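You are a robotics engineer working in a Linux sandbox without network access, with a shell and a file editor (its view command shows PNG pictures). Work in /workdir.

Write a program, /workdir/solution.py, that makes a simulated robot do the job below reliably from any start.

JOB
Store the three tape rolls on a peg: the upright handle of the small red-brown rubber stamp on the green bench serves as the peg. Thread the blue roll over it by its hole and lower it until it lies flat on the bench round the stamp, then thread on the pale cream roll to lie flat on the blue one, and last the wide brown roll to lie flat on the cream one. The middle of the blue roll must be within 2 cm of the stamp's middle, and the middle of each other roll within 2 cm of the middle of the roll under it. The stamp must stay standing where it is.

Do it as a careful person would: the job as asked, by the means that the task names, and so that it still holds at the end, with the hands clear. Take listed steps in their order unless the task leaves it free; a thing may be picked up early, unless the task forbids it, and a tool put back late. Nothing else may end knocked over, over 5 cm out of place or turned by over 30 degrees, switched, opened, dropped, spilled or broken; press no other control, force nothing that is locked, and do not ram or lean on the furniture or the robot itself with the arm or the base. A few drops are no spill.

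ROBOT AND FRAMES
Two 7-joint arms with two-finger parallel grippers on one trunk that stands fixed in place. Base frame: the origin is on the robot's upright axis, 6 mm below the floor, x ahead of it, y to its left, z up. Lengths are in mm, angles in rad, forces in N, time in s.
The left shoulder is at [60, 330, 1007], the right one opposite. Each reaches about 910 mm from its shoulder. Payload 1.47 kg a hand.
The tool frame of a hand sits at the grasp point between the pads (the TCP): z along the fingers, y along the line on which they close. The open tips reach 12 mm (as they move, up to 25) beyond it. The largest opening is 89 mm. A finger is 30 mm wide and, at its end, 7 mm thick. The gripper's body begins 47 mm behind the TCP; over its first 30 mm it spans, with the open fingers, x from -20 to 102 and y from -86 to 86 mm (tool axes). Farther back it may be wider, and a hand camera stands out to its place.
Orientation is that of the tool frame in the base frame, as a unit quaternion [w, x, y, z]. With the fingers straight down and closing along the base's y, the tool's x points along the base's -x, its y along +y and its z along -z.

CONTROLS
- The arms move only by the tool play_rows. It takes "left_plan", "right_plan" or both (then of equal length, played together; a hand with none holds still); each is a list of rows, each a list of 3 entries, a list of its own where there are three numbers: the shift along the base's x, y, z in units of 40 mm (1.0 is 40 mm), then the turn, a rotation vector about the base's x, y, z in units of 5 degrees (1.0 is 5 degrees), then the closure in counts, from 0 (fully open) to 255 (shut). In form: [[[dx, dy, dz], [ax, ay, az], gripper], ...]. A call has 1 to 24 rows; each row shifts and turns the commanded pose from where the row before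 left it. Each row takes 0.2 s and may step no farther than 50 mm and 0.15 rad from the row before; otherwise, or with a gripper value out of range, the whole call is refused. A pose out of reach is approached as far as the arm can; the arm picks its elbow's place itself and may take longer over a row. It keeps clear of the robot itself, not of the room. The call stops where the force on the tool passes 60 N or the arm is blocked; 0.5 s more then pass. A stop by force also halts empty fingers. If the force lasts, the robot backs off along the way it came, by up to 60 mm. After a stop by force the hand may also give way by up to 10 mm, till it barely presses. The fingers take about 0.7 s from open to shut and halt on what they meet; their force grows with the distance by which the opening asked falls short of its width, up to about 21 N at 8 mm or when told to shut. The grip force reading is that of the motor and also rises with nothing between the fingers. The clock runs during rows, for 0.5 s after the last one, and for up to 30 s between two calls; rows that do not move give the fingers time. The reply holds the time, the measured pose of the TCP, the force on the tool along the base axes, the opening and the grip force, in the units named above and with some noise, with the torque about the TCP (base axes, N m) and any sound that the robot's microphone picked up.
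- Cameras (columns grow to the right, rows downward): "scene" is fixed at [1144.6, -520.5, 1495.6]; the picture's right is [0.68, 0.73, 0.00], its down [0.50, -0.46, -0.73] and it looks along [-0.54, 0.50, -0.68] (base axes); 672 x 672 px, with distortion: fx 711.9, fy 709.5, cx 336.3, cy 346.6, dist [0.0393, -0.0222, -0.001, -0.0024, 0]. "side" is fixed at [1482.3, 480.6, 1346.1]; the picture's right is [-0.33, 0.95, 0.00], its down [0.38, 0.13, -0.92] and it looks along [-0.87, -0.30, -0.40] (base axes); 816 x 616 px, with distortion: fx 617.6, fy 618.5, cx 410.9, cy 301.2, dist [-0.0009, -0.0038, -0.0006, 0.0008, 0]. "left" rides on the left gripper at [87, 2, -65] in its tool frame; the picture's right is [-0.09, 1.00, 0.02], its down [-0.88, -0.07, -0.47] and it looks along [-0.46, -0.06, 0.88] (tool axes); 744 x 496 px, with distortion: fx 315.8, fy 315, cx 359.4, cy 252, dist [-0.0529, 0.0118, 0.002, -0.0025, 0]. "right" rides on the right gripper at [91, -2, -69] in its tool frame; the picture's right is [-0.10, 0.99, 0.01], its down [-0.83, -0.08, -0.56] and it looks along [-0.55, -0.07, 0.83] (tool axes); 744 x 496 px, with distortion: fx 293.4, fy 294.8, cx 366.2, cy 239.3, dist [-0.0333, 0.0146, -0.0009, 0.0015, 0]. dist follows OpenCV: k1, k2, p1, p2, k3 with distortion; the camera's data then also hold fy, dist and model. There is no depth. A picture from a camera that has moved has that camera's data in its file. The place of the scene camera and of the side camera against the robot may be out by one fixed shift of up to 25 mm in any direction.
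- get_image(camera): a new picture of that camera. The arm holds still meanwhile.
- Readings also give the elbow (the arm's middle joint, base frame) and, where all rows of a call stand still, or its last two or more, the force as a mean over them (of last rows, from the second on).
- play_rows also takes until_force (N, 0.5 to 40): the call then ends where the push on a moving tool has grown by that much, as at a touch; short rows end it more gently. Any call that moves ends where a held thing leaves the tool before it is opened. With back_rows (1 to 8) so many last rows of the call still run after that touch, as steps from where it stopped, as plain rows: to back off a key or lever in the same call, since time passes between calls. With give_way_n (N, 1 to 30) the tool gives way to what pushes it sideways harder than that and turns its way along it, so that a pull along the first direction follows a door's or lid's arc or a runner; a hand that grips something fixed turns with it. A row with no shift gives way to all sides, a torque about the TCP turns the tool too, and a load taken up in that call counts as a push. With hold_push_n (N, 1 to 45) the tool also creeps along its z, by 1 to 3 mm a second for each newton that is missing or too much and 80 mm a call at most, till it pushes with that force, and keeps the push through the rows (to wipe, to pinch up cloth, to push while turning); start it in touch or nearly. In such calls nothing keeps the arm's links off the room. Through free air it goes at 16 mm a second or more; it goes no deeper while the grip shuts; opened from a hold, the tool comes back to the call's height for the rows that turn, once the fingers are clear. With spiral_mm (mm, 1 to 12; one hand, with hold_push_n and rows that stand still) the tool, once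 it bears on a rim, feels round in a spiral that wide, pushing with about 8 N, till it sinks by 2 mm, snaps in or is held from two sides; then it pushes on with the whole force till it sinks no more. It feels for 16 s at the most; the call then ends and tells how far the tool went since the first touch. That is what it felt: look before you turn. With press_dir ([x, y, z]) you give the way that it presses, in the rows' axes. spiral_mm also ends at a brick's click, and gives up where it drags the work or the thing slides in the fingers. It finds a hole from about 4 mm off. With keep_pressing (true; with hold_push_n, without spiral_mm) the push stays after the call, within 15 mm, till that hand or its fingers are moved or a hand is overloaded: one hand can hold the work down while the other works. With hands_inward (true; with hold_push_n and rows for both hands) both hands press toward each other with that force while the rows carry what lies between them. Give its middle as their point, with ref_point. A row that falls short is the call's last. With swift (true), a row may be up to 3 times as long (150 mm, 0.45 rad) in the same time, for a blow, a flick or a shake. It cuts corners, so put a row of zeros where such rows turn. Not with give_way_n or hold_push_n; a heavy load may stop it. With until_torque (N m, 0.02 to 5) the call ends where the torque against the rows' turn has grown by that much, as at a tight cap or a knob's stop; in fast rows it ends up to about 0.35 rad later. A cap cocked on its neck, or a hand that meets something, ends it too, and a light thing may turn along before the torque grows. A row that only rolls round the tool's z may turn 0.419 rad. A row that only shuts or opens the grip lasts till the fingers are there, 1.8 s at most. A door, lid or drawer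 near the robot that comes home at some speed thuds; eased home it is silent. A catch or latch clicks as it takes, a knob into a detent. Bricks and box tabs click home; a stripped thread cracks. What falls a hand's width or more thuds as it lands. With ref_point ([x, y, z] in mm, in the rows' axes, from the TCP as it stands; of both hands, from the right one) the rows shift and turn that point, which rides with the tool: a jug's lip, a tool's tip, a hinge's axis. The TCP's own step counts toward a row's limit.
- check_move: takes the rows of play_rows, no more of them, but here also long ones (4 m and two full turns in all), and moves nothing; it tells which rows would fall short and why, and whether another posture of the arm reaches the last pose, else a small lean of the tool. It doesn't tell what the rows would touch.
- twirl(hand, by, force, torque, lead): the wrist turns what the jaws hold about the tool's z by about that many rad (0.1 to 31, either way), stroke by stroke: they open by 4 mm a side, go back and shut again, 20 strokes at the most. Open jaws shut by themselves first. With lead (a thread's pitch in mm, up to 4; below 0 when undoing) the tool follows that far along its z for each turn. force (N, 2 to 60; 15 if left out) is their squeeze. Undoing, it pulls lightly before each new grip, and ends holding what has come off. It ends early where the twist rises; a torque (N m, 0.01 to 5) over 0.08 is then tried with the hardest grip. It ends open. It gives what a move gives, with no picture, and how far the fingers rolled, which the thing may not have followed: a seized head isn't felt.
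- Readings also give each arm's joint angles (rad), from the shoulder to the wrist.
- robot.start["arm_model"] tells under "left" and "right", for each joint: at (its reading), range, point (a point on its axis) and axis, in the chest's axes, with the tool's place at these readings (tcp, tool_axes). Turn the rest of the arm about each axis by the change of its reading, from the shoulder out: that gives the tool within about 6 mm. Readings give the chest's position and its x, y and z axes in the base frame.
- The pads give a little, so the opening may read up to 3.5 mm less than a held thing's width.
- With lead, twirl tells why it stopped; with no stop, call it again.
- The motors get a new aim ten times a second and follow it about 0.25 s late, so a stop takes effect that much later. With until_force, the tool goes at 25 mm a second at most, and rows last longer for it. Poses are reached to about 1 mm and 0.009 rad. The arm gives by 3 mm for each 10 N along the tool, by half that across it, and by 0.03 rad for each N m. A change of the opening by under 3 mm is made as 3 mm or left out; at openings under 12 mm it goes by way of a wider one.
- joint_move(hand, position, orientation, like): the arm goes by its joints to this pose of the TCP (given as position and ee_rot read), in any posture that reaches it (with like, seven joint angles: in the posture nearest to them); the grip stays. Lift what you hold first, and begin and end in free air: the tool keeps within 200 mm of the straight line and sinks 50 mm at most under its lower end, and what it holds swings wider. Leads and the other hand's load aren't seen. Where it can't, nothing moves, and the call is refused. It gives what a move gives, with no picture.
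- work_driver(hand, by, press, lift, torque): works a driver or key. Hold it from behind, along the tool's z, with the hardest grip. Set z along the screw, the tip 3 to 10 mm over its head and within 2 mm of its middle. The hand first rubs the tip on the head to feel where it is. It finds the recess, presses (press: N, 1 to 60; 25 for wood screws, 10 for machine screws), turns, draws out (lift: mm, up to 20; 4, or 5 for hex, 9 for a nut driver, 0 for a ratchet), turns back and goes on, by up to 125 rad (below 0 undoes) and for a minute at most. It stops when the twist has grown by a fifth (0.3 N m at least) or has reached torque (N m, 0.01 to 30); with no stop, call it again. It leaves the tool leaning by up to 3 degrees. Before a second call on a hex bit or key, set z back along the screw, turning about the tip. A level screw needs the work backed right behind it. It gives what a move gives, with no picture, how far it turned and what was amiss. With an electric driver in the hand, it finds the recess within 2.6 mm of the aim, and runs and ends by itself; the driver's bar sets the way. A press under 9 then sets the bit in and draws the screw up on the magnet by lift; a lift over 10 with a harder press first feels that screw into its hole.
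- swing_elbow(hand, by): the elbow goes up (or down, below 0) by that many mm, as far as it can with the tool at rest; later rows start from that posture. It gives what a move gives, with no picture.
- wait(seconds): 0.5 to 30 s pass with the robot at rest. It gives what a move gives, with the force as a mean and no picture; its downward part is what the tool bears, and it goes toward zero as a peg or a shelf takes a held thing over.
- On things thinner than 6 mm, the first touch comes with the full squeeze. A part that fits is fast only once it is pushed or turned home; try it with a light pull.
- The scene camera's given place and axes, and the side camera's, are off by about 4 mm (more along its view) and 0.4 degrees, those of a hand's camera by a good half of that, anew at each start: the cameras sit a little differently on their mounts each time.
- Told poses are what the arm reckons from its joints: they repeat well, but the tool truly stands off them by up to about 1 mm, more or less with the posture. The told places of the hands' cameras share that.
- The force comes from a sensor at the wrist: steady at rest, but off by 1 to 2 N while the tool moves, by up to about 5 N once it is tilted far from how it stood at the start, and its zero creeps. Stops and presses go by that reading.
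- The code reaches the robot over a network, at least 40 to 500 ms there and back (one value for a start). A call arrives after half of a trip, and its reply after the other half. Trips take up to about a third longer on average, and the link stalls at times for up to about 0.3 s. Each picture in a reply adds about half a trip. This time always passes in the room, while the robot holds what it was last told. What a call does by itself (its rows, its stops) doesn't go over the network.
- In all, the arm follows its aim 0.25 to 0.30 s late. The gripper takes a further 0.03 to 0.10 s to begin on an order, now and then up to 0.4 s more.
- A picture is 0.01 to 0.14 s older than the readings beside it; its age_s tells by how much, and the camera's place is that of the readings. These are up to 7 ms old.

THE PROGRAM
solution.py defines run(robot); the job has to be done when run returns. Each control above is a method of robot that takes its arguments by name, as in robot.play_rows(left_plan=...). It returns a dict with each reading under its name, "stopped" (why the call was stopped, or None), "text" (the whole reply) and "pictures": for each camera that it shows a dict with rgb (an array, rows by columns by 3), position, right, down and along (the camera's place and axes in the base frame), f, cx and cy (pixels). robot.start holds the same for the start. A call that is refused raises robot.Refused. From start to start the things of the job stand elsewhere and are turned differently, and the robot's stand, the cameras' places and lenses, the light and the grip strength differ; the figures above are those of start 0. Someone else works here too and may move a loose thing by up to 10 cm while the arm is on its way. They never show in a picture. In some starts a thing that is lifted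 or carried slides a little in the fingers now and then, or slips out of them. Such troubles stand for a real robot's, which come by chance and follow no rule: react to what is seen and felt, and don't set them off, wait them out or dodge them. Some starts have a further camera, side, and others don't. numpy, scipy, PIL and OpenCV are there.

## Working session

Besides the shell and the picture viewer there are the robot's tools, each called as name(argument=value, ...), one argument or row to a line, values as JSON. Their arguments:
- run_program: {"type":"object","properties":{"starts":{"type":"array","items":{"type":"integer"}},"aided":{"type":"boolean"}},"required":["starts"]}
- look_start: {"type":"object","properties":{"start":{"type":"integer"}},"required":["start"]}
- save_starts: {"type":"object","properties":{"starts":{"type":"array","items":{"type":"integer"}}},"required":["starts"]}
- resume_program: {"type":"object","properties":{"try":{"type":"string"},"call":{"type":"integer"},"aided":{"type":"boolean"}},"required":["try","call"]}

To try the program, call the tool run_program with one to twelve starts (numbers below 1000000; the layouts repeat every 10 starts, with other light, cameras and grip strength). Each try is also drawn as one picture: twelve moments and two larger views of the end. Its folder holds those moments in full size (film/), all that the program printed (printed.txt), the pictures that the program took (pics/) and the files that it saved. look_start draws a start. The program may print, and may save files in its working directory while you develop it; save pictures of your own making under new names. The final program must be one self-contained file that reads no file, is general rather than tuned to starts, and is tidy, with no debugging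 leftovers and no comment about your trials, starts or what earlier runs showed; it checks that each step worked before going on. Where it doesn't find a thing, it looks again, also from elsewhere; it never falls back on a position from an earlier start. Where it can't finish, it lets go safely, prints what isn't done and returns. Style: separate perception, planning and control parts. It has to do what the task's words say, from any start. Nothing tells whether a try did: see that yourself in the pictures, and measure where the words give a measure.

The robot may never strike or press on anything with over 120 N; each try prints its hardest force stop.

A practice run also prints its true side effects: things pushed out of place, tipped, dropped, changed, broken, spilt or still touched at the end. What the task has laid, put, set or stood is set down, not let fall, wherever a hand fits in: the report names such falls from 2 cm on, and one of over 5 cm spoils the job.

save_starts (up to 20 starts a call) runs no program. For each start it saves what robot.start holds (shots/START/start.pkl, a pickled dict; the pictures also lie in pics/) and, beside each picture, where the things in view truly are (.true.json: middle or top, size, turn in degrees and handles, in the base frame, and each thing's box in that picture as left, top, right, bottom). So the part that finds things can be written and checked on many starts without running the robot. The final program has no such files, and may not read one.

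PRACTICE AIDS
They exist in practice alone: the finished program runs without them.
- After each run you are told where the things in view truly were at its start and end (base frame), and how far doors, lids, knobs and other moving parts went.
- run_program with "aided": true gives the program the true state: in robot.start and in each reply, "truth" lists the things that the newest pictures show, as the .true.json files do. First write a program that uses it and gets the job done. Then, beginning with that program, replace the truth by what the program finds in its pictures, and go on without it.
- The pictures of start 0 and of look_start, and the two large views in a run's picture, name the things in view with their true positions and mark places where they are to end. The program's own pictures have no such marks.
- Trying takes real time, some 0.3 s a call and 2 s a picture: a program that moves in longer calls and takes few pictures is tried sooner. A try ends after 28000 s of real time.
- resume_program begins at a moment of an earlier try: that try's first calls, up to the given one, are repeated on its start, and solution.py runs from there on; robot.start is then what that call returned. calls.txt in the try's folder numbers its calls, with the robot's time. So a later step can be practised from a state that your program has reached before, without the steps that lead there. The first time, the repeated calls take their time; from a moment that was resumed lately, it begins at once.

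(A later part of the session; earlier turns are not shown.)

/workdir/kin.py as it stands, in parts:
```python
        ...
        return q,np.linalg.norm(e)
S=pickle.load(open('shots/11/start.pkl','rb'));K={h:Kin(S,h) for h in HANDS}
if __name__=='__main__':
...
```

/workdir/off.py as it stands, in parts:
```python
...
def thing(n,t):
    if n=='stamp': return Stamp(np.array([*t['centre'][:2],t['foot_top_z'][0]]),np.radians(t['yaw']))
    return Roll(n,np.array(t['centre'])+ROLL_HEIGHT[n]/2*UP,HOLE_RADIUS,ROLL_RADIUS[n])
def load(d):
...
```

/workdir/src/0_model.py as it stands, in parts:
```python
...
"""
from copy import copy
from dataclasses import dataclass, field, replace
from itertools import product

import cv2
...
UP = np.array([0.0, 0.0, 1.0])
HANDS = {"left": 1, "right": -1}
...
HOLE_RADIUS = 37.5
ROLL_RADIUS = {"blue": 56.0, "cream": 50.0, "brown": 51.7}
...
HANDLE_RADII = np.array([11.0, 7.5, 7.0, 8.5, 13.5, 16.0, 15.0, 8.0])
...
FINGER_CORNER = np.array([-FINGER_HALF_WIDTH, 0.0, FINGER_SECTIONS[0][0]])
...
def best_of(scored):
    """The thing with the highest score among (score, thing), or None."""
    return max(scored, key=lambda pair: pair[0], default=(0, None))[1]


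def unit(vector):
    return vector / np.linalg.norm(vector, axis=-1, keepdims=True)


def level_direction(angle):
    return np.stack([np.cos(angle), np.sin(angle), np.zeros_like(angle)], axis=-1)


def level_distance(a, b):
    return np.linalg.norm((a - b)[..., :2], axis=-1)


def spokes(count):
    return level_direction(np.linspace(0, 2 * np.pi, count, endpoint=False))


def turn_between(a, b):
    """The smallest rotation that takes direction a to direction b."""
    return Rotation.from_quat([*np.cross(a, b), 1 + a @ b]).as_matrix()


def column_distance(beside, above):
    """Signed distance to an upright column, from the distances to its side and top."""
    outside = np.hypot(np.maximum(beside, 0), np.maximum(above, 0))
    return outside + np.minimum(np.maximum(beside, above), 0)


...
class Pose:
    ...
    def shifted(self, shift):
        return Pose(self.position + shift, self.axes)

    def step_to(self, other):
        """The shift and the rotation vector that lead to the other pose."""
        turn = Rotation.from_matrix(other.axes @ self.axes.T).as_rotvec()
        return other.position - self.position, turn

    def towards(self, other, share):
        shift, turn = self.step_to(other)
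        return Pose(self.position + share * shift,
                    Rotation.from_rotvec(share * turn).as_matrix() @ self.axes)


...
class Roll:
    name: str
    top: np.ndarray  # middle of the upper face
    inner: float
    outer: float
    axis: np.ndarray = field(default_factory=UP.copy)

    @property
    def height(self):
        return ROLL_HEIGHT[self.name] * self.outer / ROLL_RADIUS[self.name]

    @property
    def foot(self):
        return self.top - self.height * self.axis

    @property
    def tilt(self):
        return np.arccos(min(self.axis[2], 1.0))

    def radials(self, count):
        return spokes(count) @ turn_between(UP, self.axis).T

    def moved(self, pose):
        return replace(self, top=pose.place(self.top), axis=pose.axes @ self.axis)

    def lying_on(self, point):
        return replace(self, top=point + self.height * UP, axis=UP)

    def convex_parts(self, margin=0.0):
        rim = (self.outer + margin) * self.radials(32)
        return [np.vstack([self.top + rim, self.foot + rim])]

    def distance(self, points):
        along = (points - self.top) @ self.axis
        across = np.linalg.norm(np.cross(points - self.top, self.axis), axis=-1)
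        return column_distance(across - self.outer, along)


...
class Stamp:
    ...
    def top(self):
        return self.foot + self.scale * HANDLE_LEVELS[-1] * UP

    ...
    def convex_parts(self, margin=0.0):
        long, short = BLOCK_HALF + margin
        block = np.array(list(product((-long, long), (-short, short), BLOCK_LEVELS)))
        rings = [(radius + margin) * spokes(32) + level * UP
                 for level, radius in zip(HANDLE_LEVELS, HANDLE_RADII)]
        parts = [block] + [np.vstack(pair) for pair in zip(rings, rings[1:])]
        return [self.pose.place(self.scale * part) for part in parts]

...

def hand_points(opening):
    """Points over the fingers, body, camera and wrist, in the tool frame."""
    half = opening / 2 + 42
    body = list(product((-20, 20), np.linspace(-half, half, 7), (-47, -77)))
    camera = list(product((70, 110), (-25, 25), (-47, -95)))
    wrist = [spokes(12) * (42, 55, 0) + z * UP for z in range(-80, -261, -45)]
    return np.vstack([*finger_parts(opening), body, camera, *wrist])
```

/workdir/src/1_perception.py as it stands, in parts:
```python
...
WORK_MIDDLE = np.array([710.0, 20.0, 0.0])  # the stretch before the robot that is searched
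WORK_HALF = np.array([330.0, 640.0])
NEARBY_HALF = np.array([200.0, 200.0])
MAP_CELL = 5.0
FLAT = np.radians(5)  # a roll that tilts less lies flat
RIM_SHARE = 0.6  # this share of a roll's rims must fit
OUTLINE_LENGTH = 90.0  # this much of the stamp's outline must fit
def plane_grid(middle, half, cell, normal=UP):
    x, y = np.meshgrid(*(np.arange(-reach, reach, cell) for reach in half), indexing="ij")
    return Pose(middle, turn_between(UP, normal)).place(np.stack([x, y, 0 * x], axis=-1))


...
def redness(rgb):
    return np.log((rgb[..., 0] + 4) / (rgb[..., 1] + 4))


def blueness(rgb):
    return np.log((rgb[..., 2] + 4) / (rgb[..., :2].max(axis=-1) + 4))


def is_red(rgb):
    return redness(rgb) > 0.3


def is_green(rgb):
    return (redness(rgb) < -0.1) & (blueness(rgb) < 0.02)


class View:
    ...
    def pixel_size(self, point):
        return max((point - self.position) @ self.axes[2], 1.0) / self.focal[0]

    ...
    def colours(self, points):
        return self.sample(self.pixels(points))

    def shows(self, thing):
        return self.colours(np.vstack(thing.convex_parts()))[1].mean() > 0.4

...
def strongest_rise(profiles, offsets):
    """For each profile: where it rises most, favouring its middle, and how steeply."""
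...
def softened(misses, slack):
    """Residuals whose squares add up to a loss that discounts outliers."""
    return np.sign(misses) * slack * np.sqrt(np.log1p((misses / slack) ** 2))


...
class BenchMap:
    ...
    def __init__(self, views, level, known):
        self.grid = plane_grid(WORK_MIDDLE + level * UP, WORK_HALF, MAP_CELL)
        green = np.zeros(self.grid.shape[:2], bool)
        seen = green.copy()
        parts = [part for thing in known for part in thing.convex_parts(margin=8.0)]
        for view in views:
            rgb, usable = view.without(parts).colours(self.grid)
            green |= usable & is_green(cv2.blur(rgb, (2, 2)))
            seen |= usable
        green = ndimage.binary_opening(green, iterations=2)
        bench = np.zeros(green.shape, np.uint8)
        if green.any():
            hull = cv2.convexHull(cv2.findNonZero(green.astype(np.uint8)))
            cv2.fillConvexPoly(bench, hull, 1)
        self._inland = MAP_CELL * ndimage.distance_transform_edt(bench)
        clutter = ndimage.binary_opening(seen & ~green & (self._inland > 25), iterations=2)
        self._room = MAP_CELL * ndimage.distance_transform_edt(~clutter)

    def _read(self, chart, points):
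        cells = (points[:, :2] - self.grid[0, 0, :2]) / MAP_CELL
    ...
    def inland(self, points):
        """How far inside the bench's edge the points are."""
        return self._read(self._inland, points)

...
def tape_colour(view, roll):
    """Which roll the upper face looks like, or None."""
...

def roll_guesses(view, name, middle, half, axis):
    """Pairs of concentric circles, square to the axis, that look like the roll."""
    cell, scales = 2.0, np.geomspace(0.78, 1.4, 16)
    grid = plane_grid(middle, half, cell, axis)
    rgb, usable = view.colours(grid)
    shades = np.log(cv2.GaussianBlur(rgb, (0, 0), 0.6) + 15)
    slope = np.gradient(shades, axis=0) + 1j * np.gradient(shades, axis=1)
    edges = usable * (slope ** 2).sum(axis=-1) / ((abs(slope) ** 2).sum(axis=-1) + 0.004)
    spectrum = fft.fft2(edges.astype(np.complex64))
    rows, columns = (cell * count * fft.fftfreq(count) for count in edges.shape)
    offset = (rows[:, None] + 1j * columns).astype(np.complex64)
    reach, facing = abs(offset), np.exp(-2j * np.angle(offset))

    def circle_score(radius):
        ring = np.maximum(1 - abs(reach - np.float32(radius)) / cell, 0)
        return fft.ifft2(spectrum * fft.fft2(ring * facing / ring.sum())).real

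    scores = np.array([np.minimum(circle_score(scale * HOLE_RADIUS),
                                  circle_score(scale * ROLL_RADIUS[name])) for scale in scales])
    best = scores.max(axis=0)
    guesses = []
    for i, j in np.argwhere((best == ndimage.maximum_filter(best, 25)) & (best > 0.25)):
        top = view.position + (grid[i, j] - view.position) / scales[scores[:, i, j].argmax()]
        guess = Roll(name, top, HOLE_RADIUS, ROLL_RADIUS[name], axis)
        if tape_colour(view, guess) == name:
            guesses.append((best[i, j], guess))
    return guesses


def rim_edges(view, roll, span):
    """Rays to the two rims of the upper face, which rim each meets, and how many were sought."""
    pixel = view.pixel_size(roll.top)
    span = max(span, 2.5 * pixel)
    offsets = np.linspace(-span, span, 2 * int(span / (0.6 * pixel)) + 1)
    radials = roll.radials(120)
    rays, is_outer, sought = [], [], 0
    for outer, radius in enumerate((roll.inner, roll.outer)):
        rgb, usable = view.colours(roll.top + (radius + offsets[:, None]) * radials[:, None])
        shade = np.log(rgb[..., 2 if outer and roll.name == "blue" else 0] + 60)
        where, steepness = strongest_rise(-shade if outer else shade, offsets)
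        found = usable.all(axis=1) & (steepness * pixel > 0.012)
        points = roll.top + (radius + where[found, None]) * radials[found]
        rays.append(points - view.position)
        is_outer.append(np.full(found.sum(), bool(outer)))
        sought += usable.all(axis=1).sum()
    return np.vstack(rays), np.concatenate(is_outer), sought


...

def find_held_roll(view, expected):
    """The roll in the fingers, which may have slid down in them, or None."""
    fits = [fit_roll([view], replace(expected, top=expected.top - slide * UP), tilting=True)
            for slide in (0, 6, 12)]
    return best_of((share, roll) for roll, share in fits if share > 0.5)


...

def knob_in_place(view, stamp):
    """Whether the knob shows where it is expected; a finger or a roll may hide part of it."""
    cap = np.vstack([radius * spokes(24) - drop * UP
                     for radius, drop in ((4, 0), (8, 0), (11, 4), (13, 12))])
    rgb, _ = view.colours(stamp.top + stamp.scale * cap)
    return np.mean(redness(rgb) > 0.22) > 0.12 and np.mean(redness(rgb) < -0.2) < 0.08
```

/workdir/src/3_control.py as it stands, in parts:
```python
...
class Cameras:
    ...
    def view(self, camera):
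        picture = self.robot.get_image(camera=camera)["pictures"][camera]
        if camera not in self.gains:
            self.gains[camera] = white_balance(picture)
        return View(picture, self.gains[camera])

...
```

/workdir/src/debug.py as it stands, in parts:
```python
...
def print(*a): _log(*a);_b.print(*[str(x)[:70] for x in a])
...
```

```bash
cd /workdir && cat > t6.py <<'E'
from off import *
def tube(self, points):
    offsets = points - (self.top + self.foot) / 2
    along = offsets @ self.axis
    across = np.sqrt(np.maximum(np.sum(offsets ** 2, axis=-1) - along ** 2, 0))
    return column_distance(np.maximum(across - self.outer, self.inner - across), abs(along) - self.height / 2)
Roll.distance=tube
def tape_likeness(rgb, name):
    red, blue = redness(rgb), blueness(rgb)
    tan = (0.05 < red) & (red < 0.3) & (blue < -0.2)
    own = {"blue": blue > 0.15, "brown": tan, "cream": (-0.14 < red) & (red < 0.05) & (blue < -0.03) & (rgb[..., 1] > 40)}[name]
    return np.select([own, tan, is_green(rgb)], [1.0, 0.7, 0.0], 0.35).astype(np.float32)
def find_fallen_roll(views, like, level):
    cell = 5.0
    plane = plane_grid(WORK_MIDDLE + level * UP, WORK_HALF, cell)
    grid = plane[:, :, None] + np.arange(-20, 140, cell)[:, None] * UP
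    votes = [(tape_likeness(rgb, like.name), usable) for rgb, usable in (view.colours(grid) for view in views)]
    solid = (sum(vote * usable for vote, usable in votes) / np.maximum(sum(usable for _, usable in votes), 2)) ** 3
    spectrum = fft.rfftn(solid.astype(np.float32))
    offsets = cell * np.stack(np.mgrid[-15:16, -15:16, -15:16], axis=-1)
    matches = []
    for tilt in np.linspace(0, np.pi / 2, 9):
        for spoke in spokes(1 + int(28 * np.sin(tilt))):
            axis = np.sin(tilt) * spoke + np.cos(tilt) * UP
            roll = replace(like, top=like.height / 2 * axis, axis=axis)
            distance = roll.distance(offsets)
            inside = np.clip(0.5 - distance / cell, 0, 1)
            around = np.clip(1 - abs(distance - 8) / 6, 0, 1)
            pattern = (inside / inside.sum() - around / around.sum()).astype(np.float32)
            scores = np.roll(fft.irfftn(spectrum * fft.rfftn(pattern, solid.shape), solid.shape), -15, (0, 1, 2))
            best = np.unravel_index(scores.argmax(), scores.shape)
            matches.append((scores[best], replace(roll, top=roll.top + grid[best])))
    return matches
for s,n in ((2,'brown'),(4,'brown'),(5,'blue'),(6,'blue'),(7,'blue'),(8,'cream'),(9,'blue'),(10,'brown'),(14,'brown')):
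    L=[e for e in load(f'runs/009_start{s}') if e['tag']=='after'];T=L[-1]['truth']
    t=time.time();M=find_fallen_roll([e['view'] for e in L],Roll(n,np.zeros(3),37.5,ROLL_RADIUS[n]),min(x['foot_top_z'][0] for x in T.values()))
    sc,r=max(M,key=lambda m:m[0]);far=[m[0] for m in M if np.linalg.norm(m[1].top-r.top)>80];oth=[m[0] for m in M if abs(m[1].axis@r.axis)<0.85]
    print(s,n,round(sc,2),(r.top+r.foot)/2-T[n]['centre'],round(np.degrees(r.tilt)),T[n]['tilt'],round(np.degrees(np.arctan2(r.axis[1],r.axis[0]))),'far',max(far,default=0),'other',max(oth),round(time.time()-t,1))
E
python3 t6.py
```

```text
Traceback (most recent call last):
  File "/workdir/t6.py", line 36, in <module>
    t=time.time();M=find_fallen_roll([e['view'] for e in L],Roll(n,np.zeros(3),37.5,ROLL_RADIUS[n]),min(x['foot_top_z'][0] for x in T.values()))
                    ~~~~~~~~~~~~~~~~^^^^^^^^^^^^^^^^^^^^^^^^^^^^^^^^^^^^^^^^^^^^^^^^^^^^^^^^^^^^^^^^^^^^^^^^^^^^^^^^^^^^^^^^^^^^^^^^^^^^^^^^^^^^
  File "/workdir/t6.py", line 17, in find_fallen_roll
    votes = [(tape_likeness(rgb, like.name), usable) for rgb, usable in (view.colours(grid) for view in views)]
                                                                        ^^^^^^^^^^^^^^^^^^^^^^^^^^^^^^^^^^^^^^
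  File "/workdir/t6.py", line 17, in <genexpr>
    votes = [(tape_likeness(rgb, like.name), usable) for rgb, usable in (view.colours(grid) for view in views)]
                                                                         ~~~~~~~~~~~~^^^^^^
  File "<string>", line 282, in colours
  File "<string>", line 276, in sample
cv2.error: OpenCV(4.12.0) /io/opencv/modules/imgproc/src/imgwarp.cpp:1713: error: (-215:Assertion failed) dst.cols < SHRT_MAX && dst.rows < SHRT_MAX && src.cols < SHRT_MAX && src.rows < SHRT_MAX in function 'remap'
```

```bash
cd /workdir && python3 - <<'E'
s=open('t6.py').read()
s=s.replace("grid = plane[:, :, None] + np.arange(-20, 140, cell)[:, None] * UP","grid = np.array([plane + height * UP for height in np.arange(-20, 140, cell)])")
s=s.replace("offsets = cell * np.stack(np.mgrid[-15:16, -15:16, -15:16], axis=-1)","offsets = grid[:31,:31,:31]-grid[15,15,15]")
open('t6.py','w').write(s)
E
python3 t6.py
```

```text
2 brown 0.52 [-3.  0.  4.] 90 90 124 far 0.33957592 other 0.41961333 2.0
4 brown 0.39 [-3.  2.  8.] 79 90 26 far 0.3066645 other 0.3066645 1.9
5 blue 0.55 [0. 0. 3.] 45 52 -90 far 0 other 0.33664155 2.1
6 blue 0.5 [0. 1. 5.] 56 58 120 far 0 other 0.30755273 2.2
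7 blue 0.5 [-2.  0.  4.] 23 19 -131 far 0 other 0.3559674 2.1
8 cream 0.47 [ 1. -4.  3.] 34 25 135 far 0.3107326 other 0.31144968 2.0
9 blue 0.53 [1. 0. 1.] 56 56 75 far 0.1629953 other 0.32388213 2.1
10 brown 0.62 [-2.  4.  8.] 45 47 -126 far 0.2984115 other 0.46349734 2.1
14 brown 0.46 [0. 5. 5.] 45 56 72 far 0.2923296 other 0.3307227 2.2
```

```bash
cd /workdir && cp -r src src_v1 && python3 - <<'E'
import re
def sub(s,a,b):
    assert s.count(a)==1,(s.count(a),a);return s.replace(a,b)
def between(s,a,b,new):
    i=s.index(a);j=s.index(b,i) if b else len(s);return s[:i]+new+s[j:]
s=open('src/0_model.py').read()
s=sub(s,"from copy import copy\n","from contextlib import suppress\nfrom copy import copy\n")
s=sub(s,'''    @property
    def tilt(self):
        return np.arccos(min(self.axis[2], 1.0))
''','''    @property
    def middle(self):
        return (self.top + self.foot) / 2

    @property
    def tilt(self):
        return np.arccos(min(self.axis[2], 1.0))

    @property
    def lowest(self):
        return min(self.top[2], self.foot[2]) - self.outer * np.sin(self.tilt)

    @property
    def flipped(self):
        return replace(self, top=self.foot, axis=-self.axis)
''')
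s=sub(s,'''        along = (points - self.top) @ self.axis
        across = np.linalg.norm(np.cross(points - self.top, self.axis), axis=-1)
        return column_distance(across - self.outer, along)
''','''        along = (points - self.middle) @ self.axis
        across = np.linalg.norm(np.cross(points - self.top, self.axis), axis=-1)
        return column_distance(np.maximum(across - self.outer, self.inner - across),
                               abs(along) - self.height / 2)
''')
s=sub(s,'''    def step_to(self, other):''','''    def turned(self, turn, pivot):
        return Pose(pivot + turn @ (self.position - pivot), turn @ self.axes)

    def step_to(self, other):''')
open('src/0_model.py','w').write(s)

s=open('src/1_perception.py').read()
s=sub(s,'''RIM_SHARE = 0.6''','''STEEP = np.radians(24)
RIM_SHARE = 0.6''')
s=sub(s,'''        self.grid = plane_grid(WORK_MIDDLE + level * UP, WORK_HALF, MAP_CELL)
''','''        self.level = level
        self.grid = plane_grid(WORK_MIDDLE + level * UP, WORK_HALF, MAP_CELL)
''')
s=sub(s,'''        self._room = MAP_CELL * ndimage.distance_transform_edt(~clutter)
''','''        self._room = MAP_CELL * ndimage.distance_transform_edt(~clutter)
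        self.bare = (bench > 0) & ~clutter
''')
s=sub(s,'''def roll_guesses(view, name, middle, half, axis):
    """Pairs of concentric circles, square to the axis, that look like the roll."""
    cell, scales = 2.0, np.geomspace(0.78, 1.4, 16)
    grid = plane_grid(middle, half, cell, axis)
''','''def roll_guesses(view, expected, half):
    """Pairs of concentric circles round the expected roll that look like it."""
    cell, scales = 2.0, np.geomspace(0.78, 1.4, 16)
    grid = plane_grid(expected.top, half, cell, expected.axis)
''')
s=sub(s,'''    scores = np.array([np.minimum(circle_score(scale * HOLE_RADIUS),
                                  circle_score(scale * ROLL_RADIUS[name])) for scale in scales])''','''    scores = np.array([np.minimum(circle_score(scale * expected.inner),
                                  circle_score(scale * expected.outer)) for scale in scales])''')
s=sub(s,'''        guess = Roll(name, top, HOLE_RADIUS, ROLL_RADIUS[name], axis)
        if tape_colour(view, guess) == name:''','''        guess = replace(expected, top=top)
        if tape_colour(view, guess) == expected.name:''')
s=between(s,"def rim_edges(","def find_held_roll",'''def clear_rims(view, roll, radials):
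    """For each rim: whether it is outer, whether it is lower, and where it makes an edge.

    Light comes from above, so the face stands out from a wall that looks up less.
    The lower rims are used only where they tell a tilt.
    """
    for outer, radius in enumerate((roll.inner, roll.outer)):
        normals = radials if outer else -radials
        sights = view.position - roll.foot - radius * radials
        wall_shows = np.sum(normals * sights, axis=1) > 0
        yield outer, 0, ~wall_shows | (roll.axis[2] > normals[:, 2] + 0.3)
        if roll.tilt > 2 * FLAT:
            slants = sights / (sights @ roll.axis)[:, None] - roll.axis
            in_hole = np.linalg.norm(radius * radials + roll.height * slants, axis=1) < radius
            yield outer, 1, wall_shows if outer else in_hole


def rim_edges(view, roll, span):
    """Rays to the rims, the (outer, lower) of the rim that each meets, and the number sought."""
    pixel = view.pixel_size(roll.top)
    span = max(span, 2.5 * pixel)
    offsets = np.linspace(-span, span, 2 * int(span / (0.6 * pixel)) + 1)
    radials = roll.radials(120)
    rays, rims, sought = [], [], 0
    for outer, lower, clear in clear_rims(view, roll, radials):
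        middle, radius = (roll.top, roll.foot)[lower], (roll.inner, roll.outer)[outer]
        rgb, usable = view.colours(middle + (radius + offsets[:, None]) * radials[:, None])
        shade = np.log(rgb[..., 2 if outer and roll.name == "blue" else 0] + 60)
        where, steepness = strongest_rise(-shade if outer else shade, offsets)
        usable = clear & usable.all(axis=1)
        found = usable & (steepness * pixel > 0.012)
        rays.append(middle + (radius + where[found, None]) * radials[found] - view.position)
        rims.append(np.tile((outer, lower), (found.sum(), 1)))
        sought += usable.sum()
    return np.vstack(rays), np.vstack(rims).T, sought


def fit_roll(views, guess, tilting=False, spans=(7.0, 4.0, 2.0, 1.2)):
    """Fit the rims; gives the roll and the share of the rims that agrees.

    Several views of a level roll measure its size too.
    """
    firm = 1e3
    size_weight = 0.5 if len(views) > 1 and guess.tilt < FLAT else firm
    tilt_weight = 0.02 if tilting else firm
    weights = np.array([0.01, 0.01, 0.01, size_weight, size_weight, tilt_weight, tilt_weight])
    sideways = guess.radials(4)[:2] / guess.outer

    def changed(change):
        return replace(guess, top=guess.top + change[:3], inner=guess.inner + change[3],
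                       outer=guess.outer + change[4],
                       axis=unit(guess.axis + change[5:] @ sideways))

    def misses(change, edges):
        roll, result = changed(change), []
        for view, (rays, (outer, lower), _) in zip(views, edges):
            middles = np.where(lower[:, None], roll.foot, roll.top) - view.position
            hits = rays * ((middles @ roll.axis) / (rays @ roll.axis))[:, None] - middles
            miss = np.linalg.norm(hits, axis=1) - np.where(outer, roll.outer, roll.inner)
            result.append(miss / view.pixel_size(roll.top))
        return result

    def residuals(change, edges, slack):
        return np.append(softened(np.hstack(misses(change, edges)), slack), weights * change)

    change = np.zeros(7)
    for span in spans:
        edges = [rim_edges(view, changed(change), span) for view in views]
        if sum(len(rays) for rays, _, _ in edges) < 50:
            return guess, 0.0
        change = least_squares(residuals, change, args=(edges, 0.4 * span), x_scale="jac",
                               max_nfev=25).x
        if max(abs(change[3:5])) > 6 or np.linalg.norm(change[:3]) > 60:
            return guess, 0.0
    share = min(np.sum(abs(miss) < 1.0) / max(sought, 60)
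                for miss, (_, _, sought) in zip(misses(change, edges), edges))
    return changed(change), share


def measure_roll(views, guess):
    """The roll as it lies, level unless it clearly tilts, and the share of it that fits."""
    roll, share = fit_roll(views, guess, tilting=True)
    if roll.tilt > FLAT:
        roll, share = fit_roll(views, replace(guess, top=roll.top, axis=roll.axis), tilting=True)
    flat, flat_share = fit_roll(views, replace(roll, axis=UP))
    return (roll, share) if roll.tilt > FLAT and share > flat_share + 0.03 else (flat, flat_share)


def find_roll(view_sets, expected, half=NEARBY_HALF):
    """The best sighting of the roll, or None. The views of a set are of one camera."""
    sightings = []
    for views in view_sets:
        guesses = [guess for view in views for guess in roll_guesses(view, expected, half)]
        for score, guess in sorted(guesses, key=lambda pair: -pair[0])[:4]:
            showing = [view for view in views if view.shows(guess)]
            roll, share = measure_roll(showing, guess)
            if share > RIM_SHARE:
                sightings.append((score + share + 0.3 * len(showing), roll))
    return best_of(sightings)


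def tape_likeness(rgb, name):
    """How likely each colour is to belong to the named roll or to its card core."""
    red, blue = redness(rgb), blueness(rgb)
    tan = (0.05 < red) & (red < 0.3) & (blue < -0.2)
    pale = (-0.14 < red) & (red < 0.05) & (blue < -0.03) & (rgb[..., 1] > 40)
    own = {"blue": blue > 0.15, "cream": pale, "brown": tan}[name]
    return np.select([own, tan, is_green(rgb)], [1.0, 0.7, 0.0], 0.35)


def find_fallen_roll(views, known, bench):
    """The roll in any attitude, roughly: where the rays to its colour meet in a ring."""
    grid = np.array([bench.grid + height * UP for height in np.arange(-20, 140, MAP_CELL)])
    votes = voters = 0
    for view in views:
        rgb, usable = view.colours(grid)
        votes, voters = votes + usable * tape_likeness(rgb, known.name), voters + usable
    solid = (votes / np.maximum(voters, 2)) ** 3 * (0.7 + 0.3 * bench.bare)
    spectrum = fft.rfftn(solid.astype(np.float32))
    half, matches = 15, []
    offsets = grid[:2 * half, :2 * half, :2 * half] - grid[half, half, half]
    for tilt in np.linspace(0, np.pi / 2, 11):
        for spoke in spokes(1 + int(36 * np.sin(tilt))):
            axis = np.sin(tilt) * spoke + np.cos(tilt) * UP
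            roll = replace(known, top=known.height / 2 * axis, axis=axis)
            distance = roll.distance(offsets).astype(np.float32)
            inside = np.clip(0.5 - distance / MAP_CELL, 0, 1)
            around = np.clip(1 - abs(distance - 8) / 6, 0, 1)
            pattern = fft.rfftn(inside / inside.sum() - around / around.sum(), solid.shape)
            scores = np.roll(fft.irfftn(spectrum * pattern, solid.shape), -half, (0, 1, 2))
            best = np.unravel_index(scores.argmax(), scores.shape)
            matches.append((scores[best], replace(roll, top=roll.top + grid[best])))
    return best_of(match for match in matches if match[0] > 0.28)


''')
s=sub(s,'''def knob_in_place(''','''def find_knob(view, stamp):
    """The middle of the knob's flat top, which shows from above as a pale disc, or None."""
    grid = plane_grid(stamp.top, (40, 40), 0.5)
    rim = stamp.scale * HANDLE_RADII[-1] * spokes(16)[:, None, None]
    inside, outside = (view.colours(grid + share * rim)[0] for share in (0.75, 1.2))
    rises = np.log((inside[..., 1] + 4) / (outside[..., 1] + 4)) * (is_red(inside) & is_red(outside))
    scores = ndimage.gaussian_filter(np.sort(rises, axis=0)[2:10].mean(axis=0), 1.0)
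    return grid.reshape(-1, 3)[scores.argmax()] if scores.max() > 0.05 else None


def knob_in_place(''')
open('src/1_perception.py','w').write(s)
E
cat > src/2_planning.py <<'E'
# ======================================================================================
# Planning
# ======================================================================================

LEAN = np.radians(50)
HOVER = 28.0  # the fingertips' height over a roll before they go down
HEADROOM = 22.0  # a carried roll's height over the knob
TRAVEL_HEIGHT = 122.0  # an empty hand's height over the bench
WIDE_PLAY, NARROW_PLAY = 28.0, 7.0  # by how much the fingers open wider than the grip
TUCKED = 8.0  # the opening of an empty hand, at which its fingers hide least
HEADINGS = np.radians(np.arange(-180, 180, 10))
REST_POSTURE = (-0.05, -0.54, -0.19, 2.59, 0.9, 0.53, -1.35)  # elbow up, behind the shoulder
LEVER = 300.0  # a turn of one rad counts as a shift of this length


def angle_between(a, b):
    return abs((a - b + np.pi) % (2 * np.pi) - np.pi)


@dataclass(frozen=True)
class Plan:
    hand: str
    side: int  # which wall is pinched, along the tool's y
    pick_heading: float
    place_heading: float
    play: float

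    def likeness(self, other):
        if (self.hand, self.side) != (other.hand, other.side):
            return 0
        return (int(angle_between(self.pick_heading, other.pick_heading) < 0.3)
                + int(angle_between(self.place_heading, other.place_heading) < 0.3))


# ---- Poses of the hand ---------------------------------------------------------------

def hand_axes(heading):
    """The tool's axes with the fingers pointing down and along the heading, camera on top."""
    ahead = level_direction(heading)
    x = np.cos(LEAN) * ahead + np.sin(LEAN) * UP
    z = np.sin(LEAN) * ahead - np.cos(LEAN) * UP
    return np.column_stack([x, np.cross(z, x), z])


def grip_depth(roll):
    """How far the fingers' lowest corner goes under the roll's upper face."""
    return min(roll.height - 7.0, 22.0)


def grip_width(roll):
    """The opening on the wall; the inner pad lies across the hole as a chord."""
    half_chord = grip_depth(roll) / np.sin(2 * LEAN) - 2.0
    return roll.outer - np.sqrt(roll.inner ** 2 - half_chord ** 2)


def grip_pose(roll, heading, side):
    axes, depth = hand_axes(heading), grip_depth(roll)
    corner = (side * (roll.outer - grip_width(roll) / 2) * axes[:, 1] - depth * UP
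              - depth / np.tan(2 * LEAN) * level_direction(heading))
    pose = Pose(roll.top + corner - axes @ FINGER_CORNER, axes)
    return pose.turned(turn_between(UP, roll.axis), roll.top)


def hover_pose(roll, heading, side):
    return grip_pose(roll, heading, side).shifted((grip_depth(roll) + HOVER) * roll.axis)


def holding_pose(held, heading, foot):
    """The pose that has the held roll (given in the tool frame) level, its underside at foot."""
    axes = hand_axes(heading)
    axes = turn_between(axes @ held.axis, UP) @ axes
    return Pose(foot - axes @ held.foot, axes)


def hand_height(pose, opening, bench):
    return pose.place(hand_points(opening))[:, 2].min() - bench.level


def travel_pose(pose, bench):
    """The pose, raised until the empty hand is clear over all the things of the job."""
    return pose.shifted(max(TRAVEL_HEIGHT - hand_height(pose, TUCKED, bench), 0) * UP)


def viewing_pose(foot, heading, back, aside):
    """A pose with the thing at foot in view ahead of the fingers."""
    axes = hand_axes(heading)
    return Pose(foot - back * level_direction(heading) + 150 * UP + aside * axes[:, 1], axes)


def peg_viewing_poses(foot, heading, side):
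    return [viewing_pose(foot, heading, 108, side * aside) for aside in (70, 0)]


def roll_viewing_pose(roll, heading, side, bench):
    pose = viewing_pose(roll.foot, heading, 80, side * 20)
    return travel_pose(pose.turned(turn_between(UP, roll.axis), roll.foot), bench)


def righting_poses(stamp, knob, heading):
    """Where shut fingers begin and end a push that stands a leaning stamp as given."""
    axes, away = hand_axes(heading), unit((knob - stamp.top) * (1, 1, 0))
    end = Pose(stamp.top - 20 * UP - axes @ FINGER_CORNER, axes)
    while clearance(end, 0.0, [stamp]) < -3:
        end = end.shifted(away)
    return end.shifted(knob - stamp.top + 15 * away), end


# ---- What the arms reach -------------------------------------------------------------

class Reach:
    """One arm's kinematics, and its poses for looking over the bench."""

    def __init__(self, start, hand):
        model = {key: np.array(value) for key, value in start["arm_model"][hand].items()}
        chest = Pose(np.array(start["chest position"]), np.transpose(start["chest axes"]))
        self.posture, self.limits = model["at"], model["range"].T
        self.points, self.axes = chest.place(model["point"]), unit(model["axis"]) @ chest.axes.T
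        self.tool = Pose(chest.place(model["tcp"]), chest.axes @ model["tool_axes"].T)
        self.shoulder, self.outward = self.points[0], HANDS[hand]

    def station(self, ahead, outward, inward_degrees=25):
        """A pose a little higher than the shoulder, well over the bench."""
        return Pose(self.shoulder + (ahead, self.outward * outward, 40),
                    hand_axes(-self.outward * np.radians(inward_degrees)))

    @property
    def rest(self):
        return self.station(440, 50)

    @property
    def lookout(self):
        return self.station(440, -110)

    def lookouts_on(self, point):
        offset = point - self.shoulder
        ahead = np.clip(offset[0] - 170, 400, 560)
        outward = np.clip(self.outward * offset[1] + 100, -180, 220)
        return [self.station(ahead, outward + step, 35) for step in (-60, 60)]

    def _tools(self, postures):
        """The tool's position, orientation and Jacobian in each of the postures."""
        turn, shift, joints = Rotation.identity(len(postures)), np.zeros(3), []
        for point, axis, angles in zip(self.points, self.axes, (postures - self.posture).T):
            pivot = turn.apply(point) + shift
            joints.append((pivot, turn.apply(axis)))
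            turn = turn * Rotation.from_rotvec(np.outer(angles, axis))
            shift = pivot - turn.apply(point)
        position = turn.apply(self.tool.position) + shift
        columns = [np.hstack([np.cross(axis, position - pivot) / LEVER, axis])
                   for pivot, axis in joints]
        return position, turn * Rotation.from_matrix(self.tool.axes), np.stack(columns, axis=2)

    def costs(self, poses):
        """For each pose: low where the arm takes it at ease, infinite where it cannot."""
        goal_positions = np.array([pose.position for pose in poses])
        goal_turns = Rotation.from_matrix([pose.axes for pose in poses])
        postures = np.tile(REST_POSTURE, (len(poses), 1))
        for _ in range(60):
            positions, turns, jacobians = self._tools(postures)
            misses = np.hstack([(goal_positions - positions) / LEVER,
                                (goal_turns * turns.inv()).as_rotvec()])
            lengths = np.linalg.norm(misses, axis=1, keepdims=True)
            left, gains, right = np.linalg.svd(jacobians, full_matrices=False)
            steps = np.einsum("ni,nij,nj,njk->nk", misses / np.maximum(10 * lengths, 1), left,
                              gains / (gains ** 2 + 0.003), right)
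            postures = np.clip(postures + steps, *self.limits)
        agility = gains[:, -1]
        margin = abs(postures - self.limits[:, None]).min(axis=(0, 2))
        wrist_bend = postures[:, 5]
        costs = ((np.maximum(0.27 - agility, 0) / 0.09) ** 2 + ((wrist_bend - 0.9) / 0.6) ** 2
                 + (np.maximum(0.6 - margin, 0) / 0.25) ** 2)
        return np.where((lengths[:, 0] < 0.005) & (agility > 0.07) & (margin > 0.1), costs, np.inf)


# ---- Keeping clear -------------------------------------------------------------------

def clearance(pose, opening, things):
    points = pose.place(hand_points(opening))
    return min((thing.distance(points).min() for thing in things), default=np.inf)


def clutter_cost(poses, bench, load=()):
    """Strange things may be tall, so the hand and its load had better not be over them."""
    points = np.vstack([hand_points(50.0), *load])
    crowding = np.array([np.maximum(1 - bench.room(pose.place(points)) / 45, 0)
                         for pose in poses])
    return 12 * np.mean(crowding.max(axis=1) ** 2) + 60 * crowding.mean(axis=1).max()


def route(start, end, bench, load=()):
    """Poses that lead from start to end, bowed towards the robot if clutter is in the way."""
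    def by_way_of(bow):
        return [start.towards(end, share).shifted((-bow, 0, 0)) for share in (0.1, 0.9)]

    def cost(bow):
        first, last = by_way_of(bow)
        poses = [first.towards(last, share) for share in np.linspace(0.1, 0.9, 9)]
        return clutter_cost(poses, bench, load) + bow / 8

    bow = min((0, 40, 80, 120), key=cost)
    return (by_way_of(bow) if bow else []) + [end]


def lifting_poses(pose, held, height, others):
    """Free the held roll from what it leans on, raise it to that height and level it."""
    roll = held.moved(pose)
    rise = max(height - roll.lowest, 10 + roll.outer * np.sin(roll.tilt))
    if roll.tilt < FLAT:
        return [pose.shifted(rise * UP)]
    points = np.vstack([part for thing in others for part in thing.convex_parts()])

    def freedom(slant):
        shifts = [share * (slant + 25 * UP) for share in (0.25, 0.5, 0.75)]
        shifts += [slant + step * UP for step in range(25, 90, 8)]
        return sum(min(roll.distance(points - shift).min(), 12,
                       clearance(pose.shifted(shift), grip_width(roll), others))
                   for shift in shifts) - 0.1 * np.linalg.norm(slant)

    slant = max([np.zeros(3), *(12 * spokes(12)), *(25 * spokes(12))], key=freedom)
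    lifted = pose.shifted(slant + max(rise, 25) * UP)
    return [pose.shifted(slant + 25 * UP), lifted,
            lifted.turned(turn_between(roll.axis, UP), held.moved(lifted).foot)]


# ---- Plans ---------------------------------------------------------------------------

def pick_options(roll, side, reach, others, bench):
    """(cost, heading, play) for each way to take the roll by that wall."""
    poses = [grip_pose(roll, heading, side) for heading in HEADINGS]
    for heading, pose, cost in zip(HEADINGS, poses, reach.costs(poses)):
        if np.isinf(cost):
            continue
        cost += clutter_cost([pose, roll_viewing_pose(roll, heading, side, bench)], bench)
        for play, least, extra in ((WIDE_PLAY, 10.0, 0.0), (NARROW_PLAY, -3.0, 10.0)):
            opening = grip_width(roll) + play
            gap = min(clearance(stop, opening, others)
                      for stop in (pose, hover_pose(roll, heading, side)))
            if roll.tilt > FLAT:
                gap = min(gap, 2 * hand_height(pose, opening, bench) - 16)
            if gap > least:
                yield cost + extra + (max(28 - gap, 0) / 7) ** 2, heading, play
                break


def place_options(goal, headings, side, reach, others, bench):
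    """(cost, heading) for each of the (cost, heading) with which the roll can be laid there."""
    poses = [grip_pose(goal, heading, side) for _, heading in headings]
    for (cost, heading), pose, strain in zip(headings, poses, reach.costs(poses)):
        gap = clearance(pose, grip_width(goal) + NARROW_PLAY, others)
        if gap > 6.0 and np.isfinite(strain):
            cost += clutter_cost([pose, *peg_viewing_poses(goal.foot, heading, side)], bench)
            yield cost + strain + (max(24 - gap, 0) / 7) ** 2, heading


def any_heading():
    return [(0.0, heading) for heading in HEADINGS]


def headings_along(stamp):
    """Beside the stamp's block a finger has room only along its long sides."""
    return [((skew / 6) ** 2, stamp.yaw + np.radians(half_turn + skew))
            for half_turn in (0, 180) for skew in (-12, -8, -4, 0, 4, 8, 12)]


def possible_plans(roll, goal, headings, reaches, around_roll, around_goal, bench):
    """(cost, plan) for the ways to bring the roll to the goal with one hand.

    A roll that is only shifted a little may be round the peg, and is not turned.
    """
    most_turn = 0.2 if level_distance(roll.middle, goal.middle) < roll.inner else 2.8
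    for (hand, reach), side in product(reaches.items(), (-1, 1)):
        picks = pick_options(roll, side, reach, around_roll, bench)
        places = place_options(goal, headings, side, reach, around_goal, bench)
        for (pick_cost, pick, play), (place_cost, place) in product(picks, places):
            if angle_between(pick, place) < most_turn:
                yield (pick_cost + place_cost + 1 - np.cos(pick - place),
                       Plan(hand, side, pick, place, play))


def free_spots(roll, others, bench, cost):
    """A few places on the bench where the roll has room all round, by rising cost."""
    spots = bench.grid[::3, ::3].reshape(-1, 3)
    gaps = [bench.inland(spots) + 15, bench.room(spots)]
    gaps += [thing.distance(spots) for thing in others]
    room = np.min(gaps, axis=0) - roll.outer
    spots, room = spots[room > 25], room[room > 25]
    chosen = []
    for spot in spots[np.argsort(cost(spots) + 2 * np.maximum(60 - room, 0))]:
        if len(chosen) < 6 and all(level_distance(spot, other) > 80 for other in chosen):
            chosen.append(spot)
    return chosen


E
python3 - <<'E'
s=open('/workdir/src/0_model.py').read()
s=s.replace("from itertools import product\n","from functools import lru_cache\nfrom itertools import product\n").replace("def hand_points(opening):","@lru_cache\ndef hand_points(opening):")
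open('/workdir/src/0_model.py','w').write(s)
E
cat > t7.py <<'E'
from off import *
S=pickle.load(open('shots/11/start.pkl','rb'));R={h:Reach(S,h) for h in HANDS}
np.set_printoptions(precision=1)
print(np.degrees(HEADINGS)[12:31])
for x,y in [(560,-300),(600,0),(700,-100),(780,-30),(820,20),(780,-320),(585,140),(750,-180)]:
  for side in (-1,1):
    r=Roll('blue',np.array([x,y,785.]),37.5,56);t=time.time()
    print(x,y,side,R['right'].costs([grip_pose(r,h,side) for h in HEADINGS])[12:31],round(time.time()-t,2))
class B:
    level=760
    def room(s,p): return np.full(len(p),100.)
for tilt in (25,55,88):
  for x,y in [(600,-100),(700,-50),(780,0),(850,0)]:
    row=[]
    for az in range(0,360,30):
        ax=np.sin(np.radians(tilt))*level_direction(np.radians(az))+np.cos(np.radians(tilt))*UP
        r=Roll('brown',np.array([x,y,0.]),37.5,52,ax);r=replace(r,top=r.top+(760-r.lowest)*UP)
        row.append(min([c for h in HANDS for side in (-1,1) for c,*_ in pick_options(r,side,R[h],[],B())],default=np.inf))
    print(tilt,x,y,np.array(row))
E
python3 t7.py
```

```text
[-60. -50. -40. -30. -20. -10.   0.  10.  20.  30.  40.  50.  60.  70.  80.  90. 100. 110. 120.]
560 -300 -1 [11.1  9.5  8.8  9.4  inf  inf  inf  inf  2.7  1.1  0.4  0.2  0.1  0.2  0.5  0.9  1.4  2.1  3. ] 0.07
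560 -300 1 [9.6 8.4 8.3 1.8 inf inf inf 1.9 0.6 0.2 0.  0.  0.  0.2 0.3 0.6 1.  1.4 2. ] 0.07
600 0 -1 [ inf  inf  inf  inf  inf 10.9  9.3  inf  inf  inf  3.9  1.8  0.8  0.3  0.1  0.   0.   0.2  0.5] 0.07
600 0 1 [ inf  inf 17.1 11.8 10.   9.6  6.2  inf  inf  3.8  1.8  1.1  0.4  0.2  0.   0.   0.1  0.4  2.3] 0.06
700 -100 -1 [inf inf inf inf inf 7.7 7.4 inf 4.6 2.4 1.7 0.7 0.2 0.  0.  0.1 0.4 0.9 3.2] 0.07
700 -100 1 [ inf  inf 14.9 10.4  8.3  inf  inf  5.1  2.5  2.   1.   0.3  0.1  0.   0.1  0.6  inf  inf  inf] 0.06
780 -30 -1 [inf inf inf inf inf inf inf inf inf inf 3.6 1.3 0.3 0.1 0.  0.4 4.8 inf inf] 0.06
780 -30 1 [inf inf inf inf inf inf 8.8 7.7 inf 4.2 1.6 0.5 0.3 2.3 inf inf inf inf inf] 0.06
820 20 -1 [inf inf inf inf inf inf inf inf inf 3.6 2.7 1.3 0.5 0.3 1.8 inf inf inf inf] 0.07
820 20 1 [inf inf inf inf inf inf inf inf 3.6 2.7 1.9 3.1 inf inf inf inf inf inf inf] 0.06
780 -320 -1 [inf inf inf inf 7.  4.9 3.8 3.1 1.7 0.5 0.2 0.  0.  0.2 0.6 2.5 inf inf inf] 0.06
780 -320 1 [inf inf 7.7 7.1 5.4 3.7 3.4 2.2 0.8 0.2 0.  0.  0.5 inf inf inf inf inf inf] 0.06
585 140 -1 [ inf  inf  inf  inf  inf  inf  inf 13.9  7.9  inf  inf  3.8  3.3  1.7  0.5  0.2  0.   0.   0.2] 0.07
585 140 1 [ inf  inf  inf  inf  inf 13.7 10.4  9.3  inf  inf  3.7  3.8  2.3  0.7  0.2  0.   0.   1.6  inf] 0.06
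750 -180 -1 [inf inf inf inf inf 6.7 5.7 4.  2.9 2.1 0.8 0.3 0.1 0.  0.1 0.4 1.1 inf inf] 0.06
750 -180 1 [ inf  inf 13.6  8.4  6.8  inf  4.4  3.   2.6  1.2  0.4  0.1  0.   0.1  1.7  inf  inf  inf  inf] 0.06
25 600 -100 [0. 0. 0. 0. 0. 0. 0. 0. 0. 0. 0. 0.]
25 700 -50 [0. 0. 0. 0. 0. 0. 0. 0. 0. 0. 0. 0.]
25 780 0 [0.2 0.  0.  0.  0.  0.  0.2 0.  0.  0.  0.  0. ]
25 850 0 [inf inf 0.8 0.2 0.  0.  1.3 0.  0.  0.2 0.7 inf]
55 600 -100 [0. 0. 0. 0. 0. 0. 0. 0. 0. 0. 0. 0.]
55 700 -50 [1.7 0.  0.  0.  0.  0.  0.7 0.  0.  0.  0.  0. ]
55 780 0 [inf 3.7 0.  0.  0.3 0.3 2.2 0.3 0.3 0.  0.  3.6]
55 850 0 [inf inf 1.6 0.  2.5 3.2 5.2 3.3 2.6 0.  1.6 inf]
88 600 -100 [6.8 0.1 0.  0.  0.1 0.  0.  0.  0.1 0.  0.  0.5]
88 700 -50 [inf 3.  0.  0.  0.  0.  0.  0.  0.  0.  0.  2.1]
88 780 0 [inf inf 0.  0.4 0.2 0.1 0.1 0.1 0.2 0.4 0.  inf]
88 850 0 [inf inf inf 0.2 3.2 3.3 2.2 3.3 3.2 0.2 inf inf]
```

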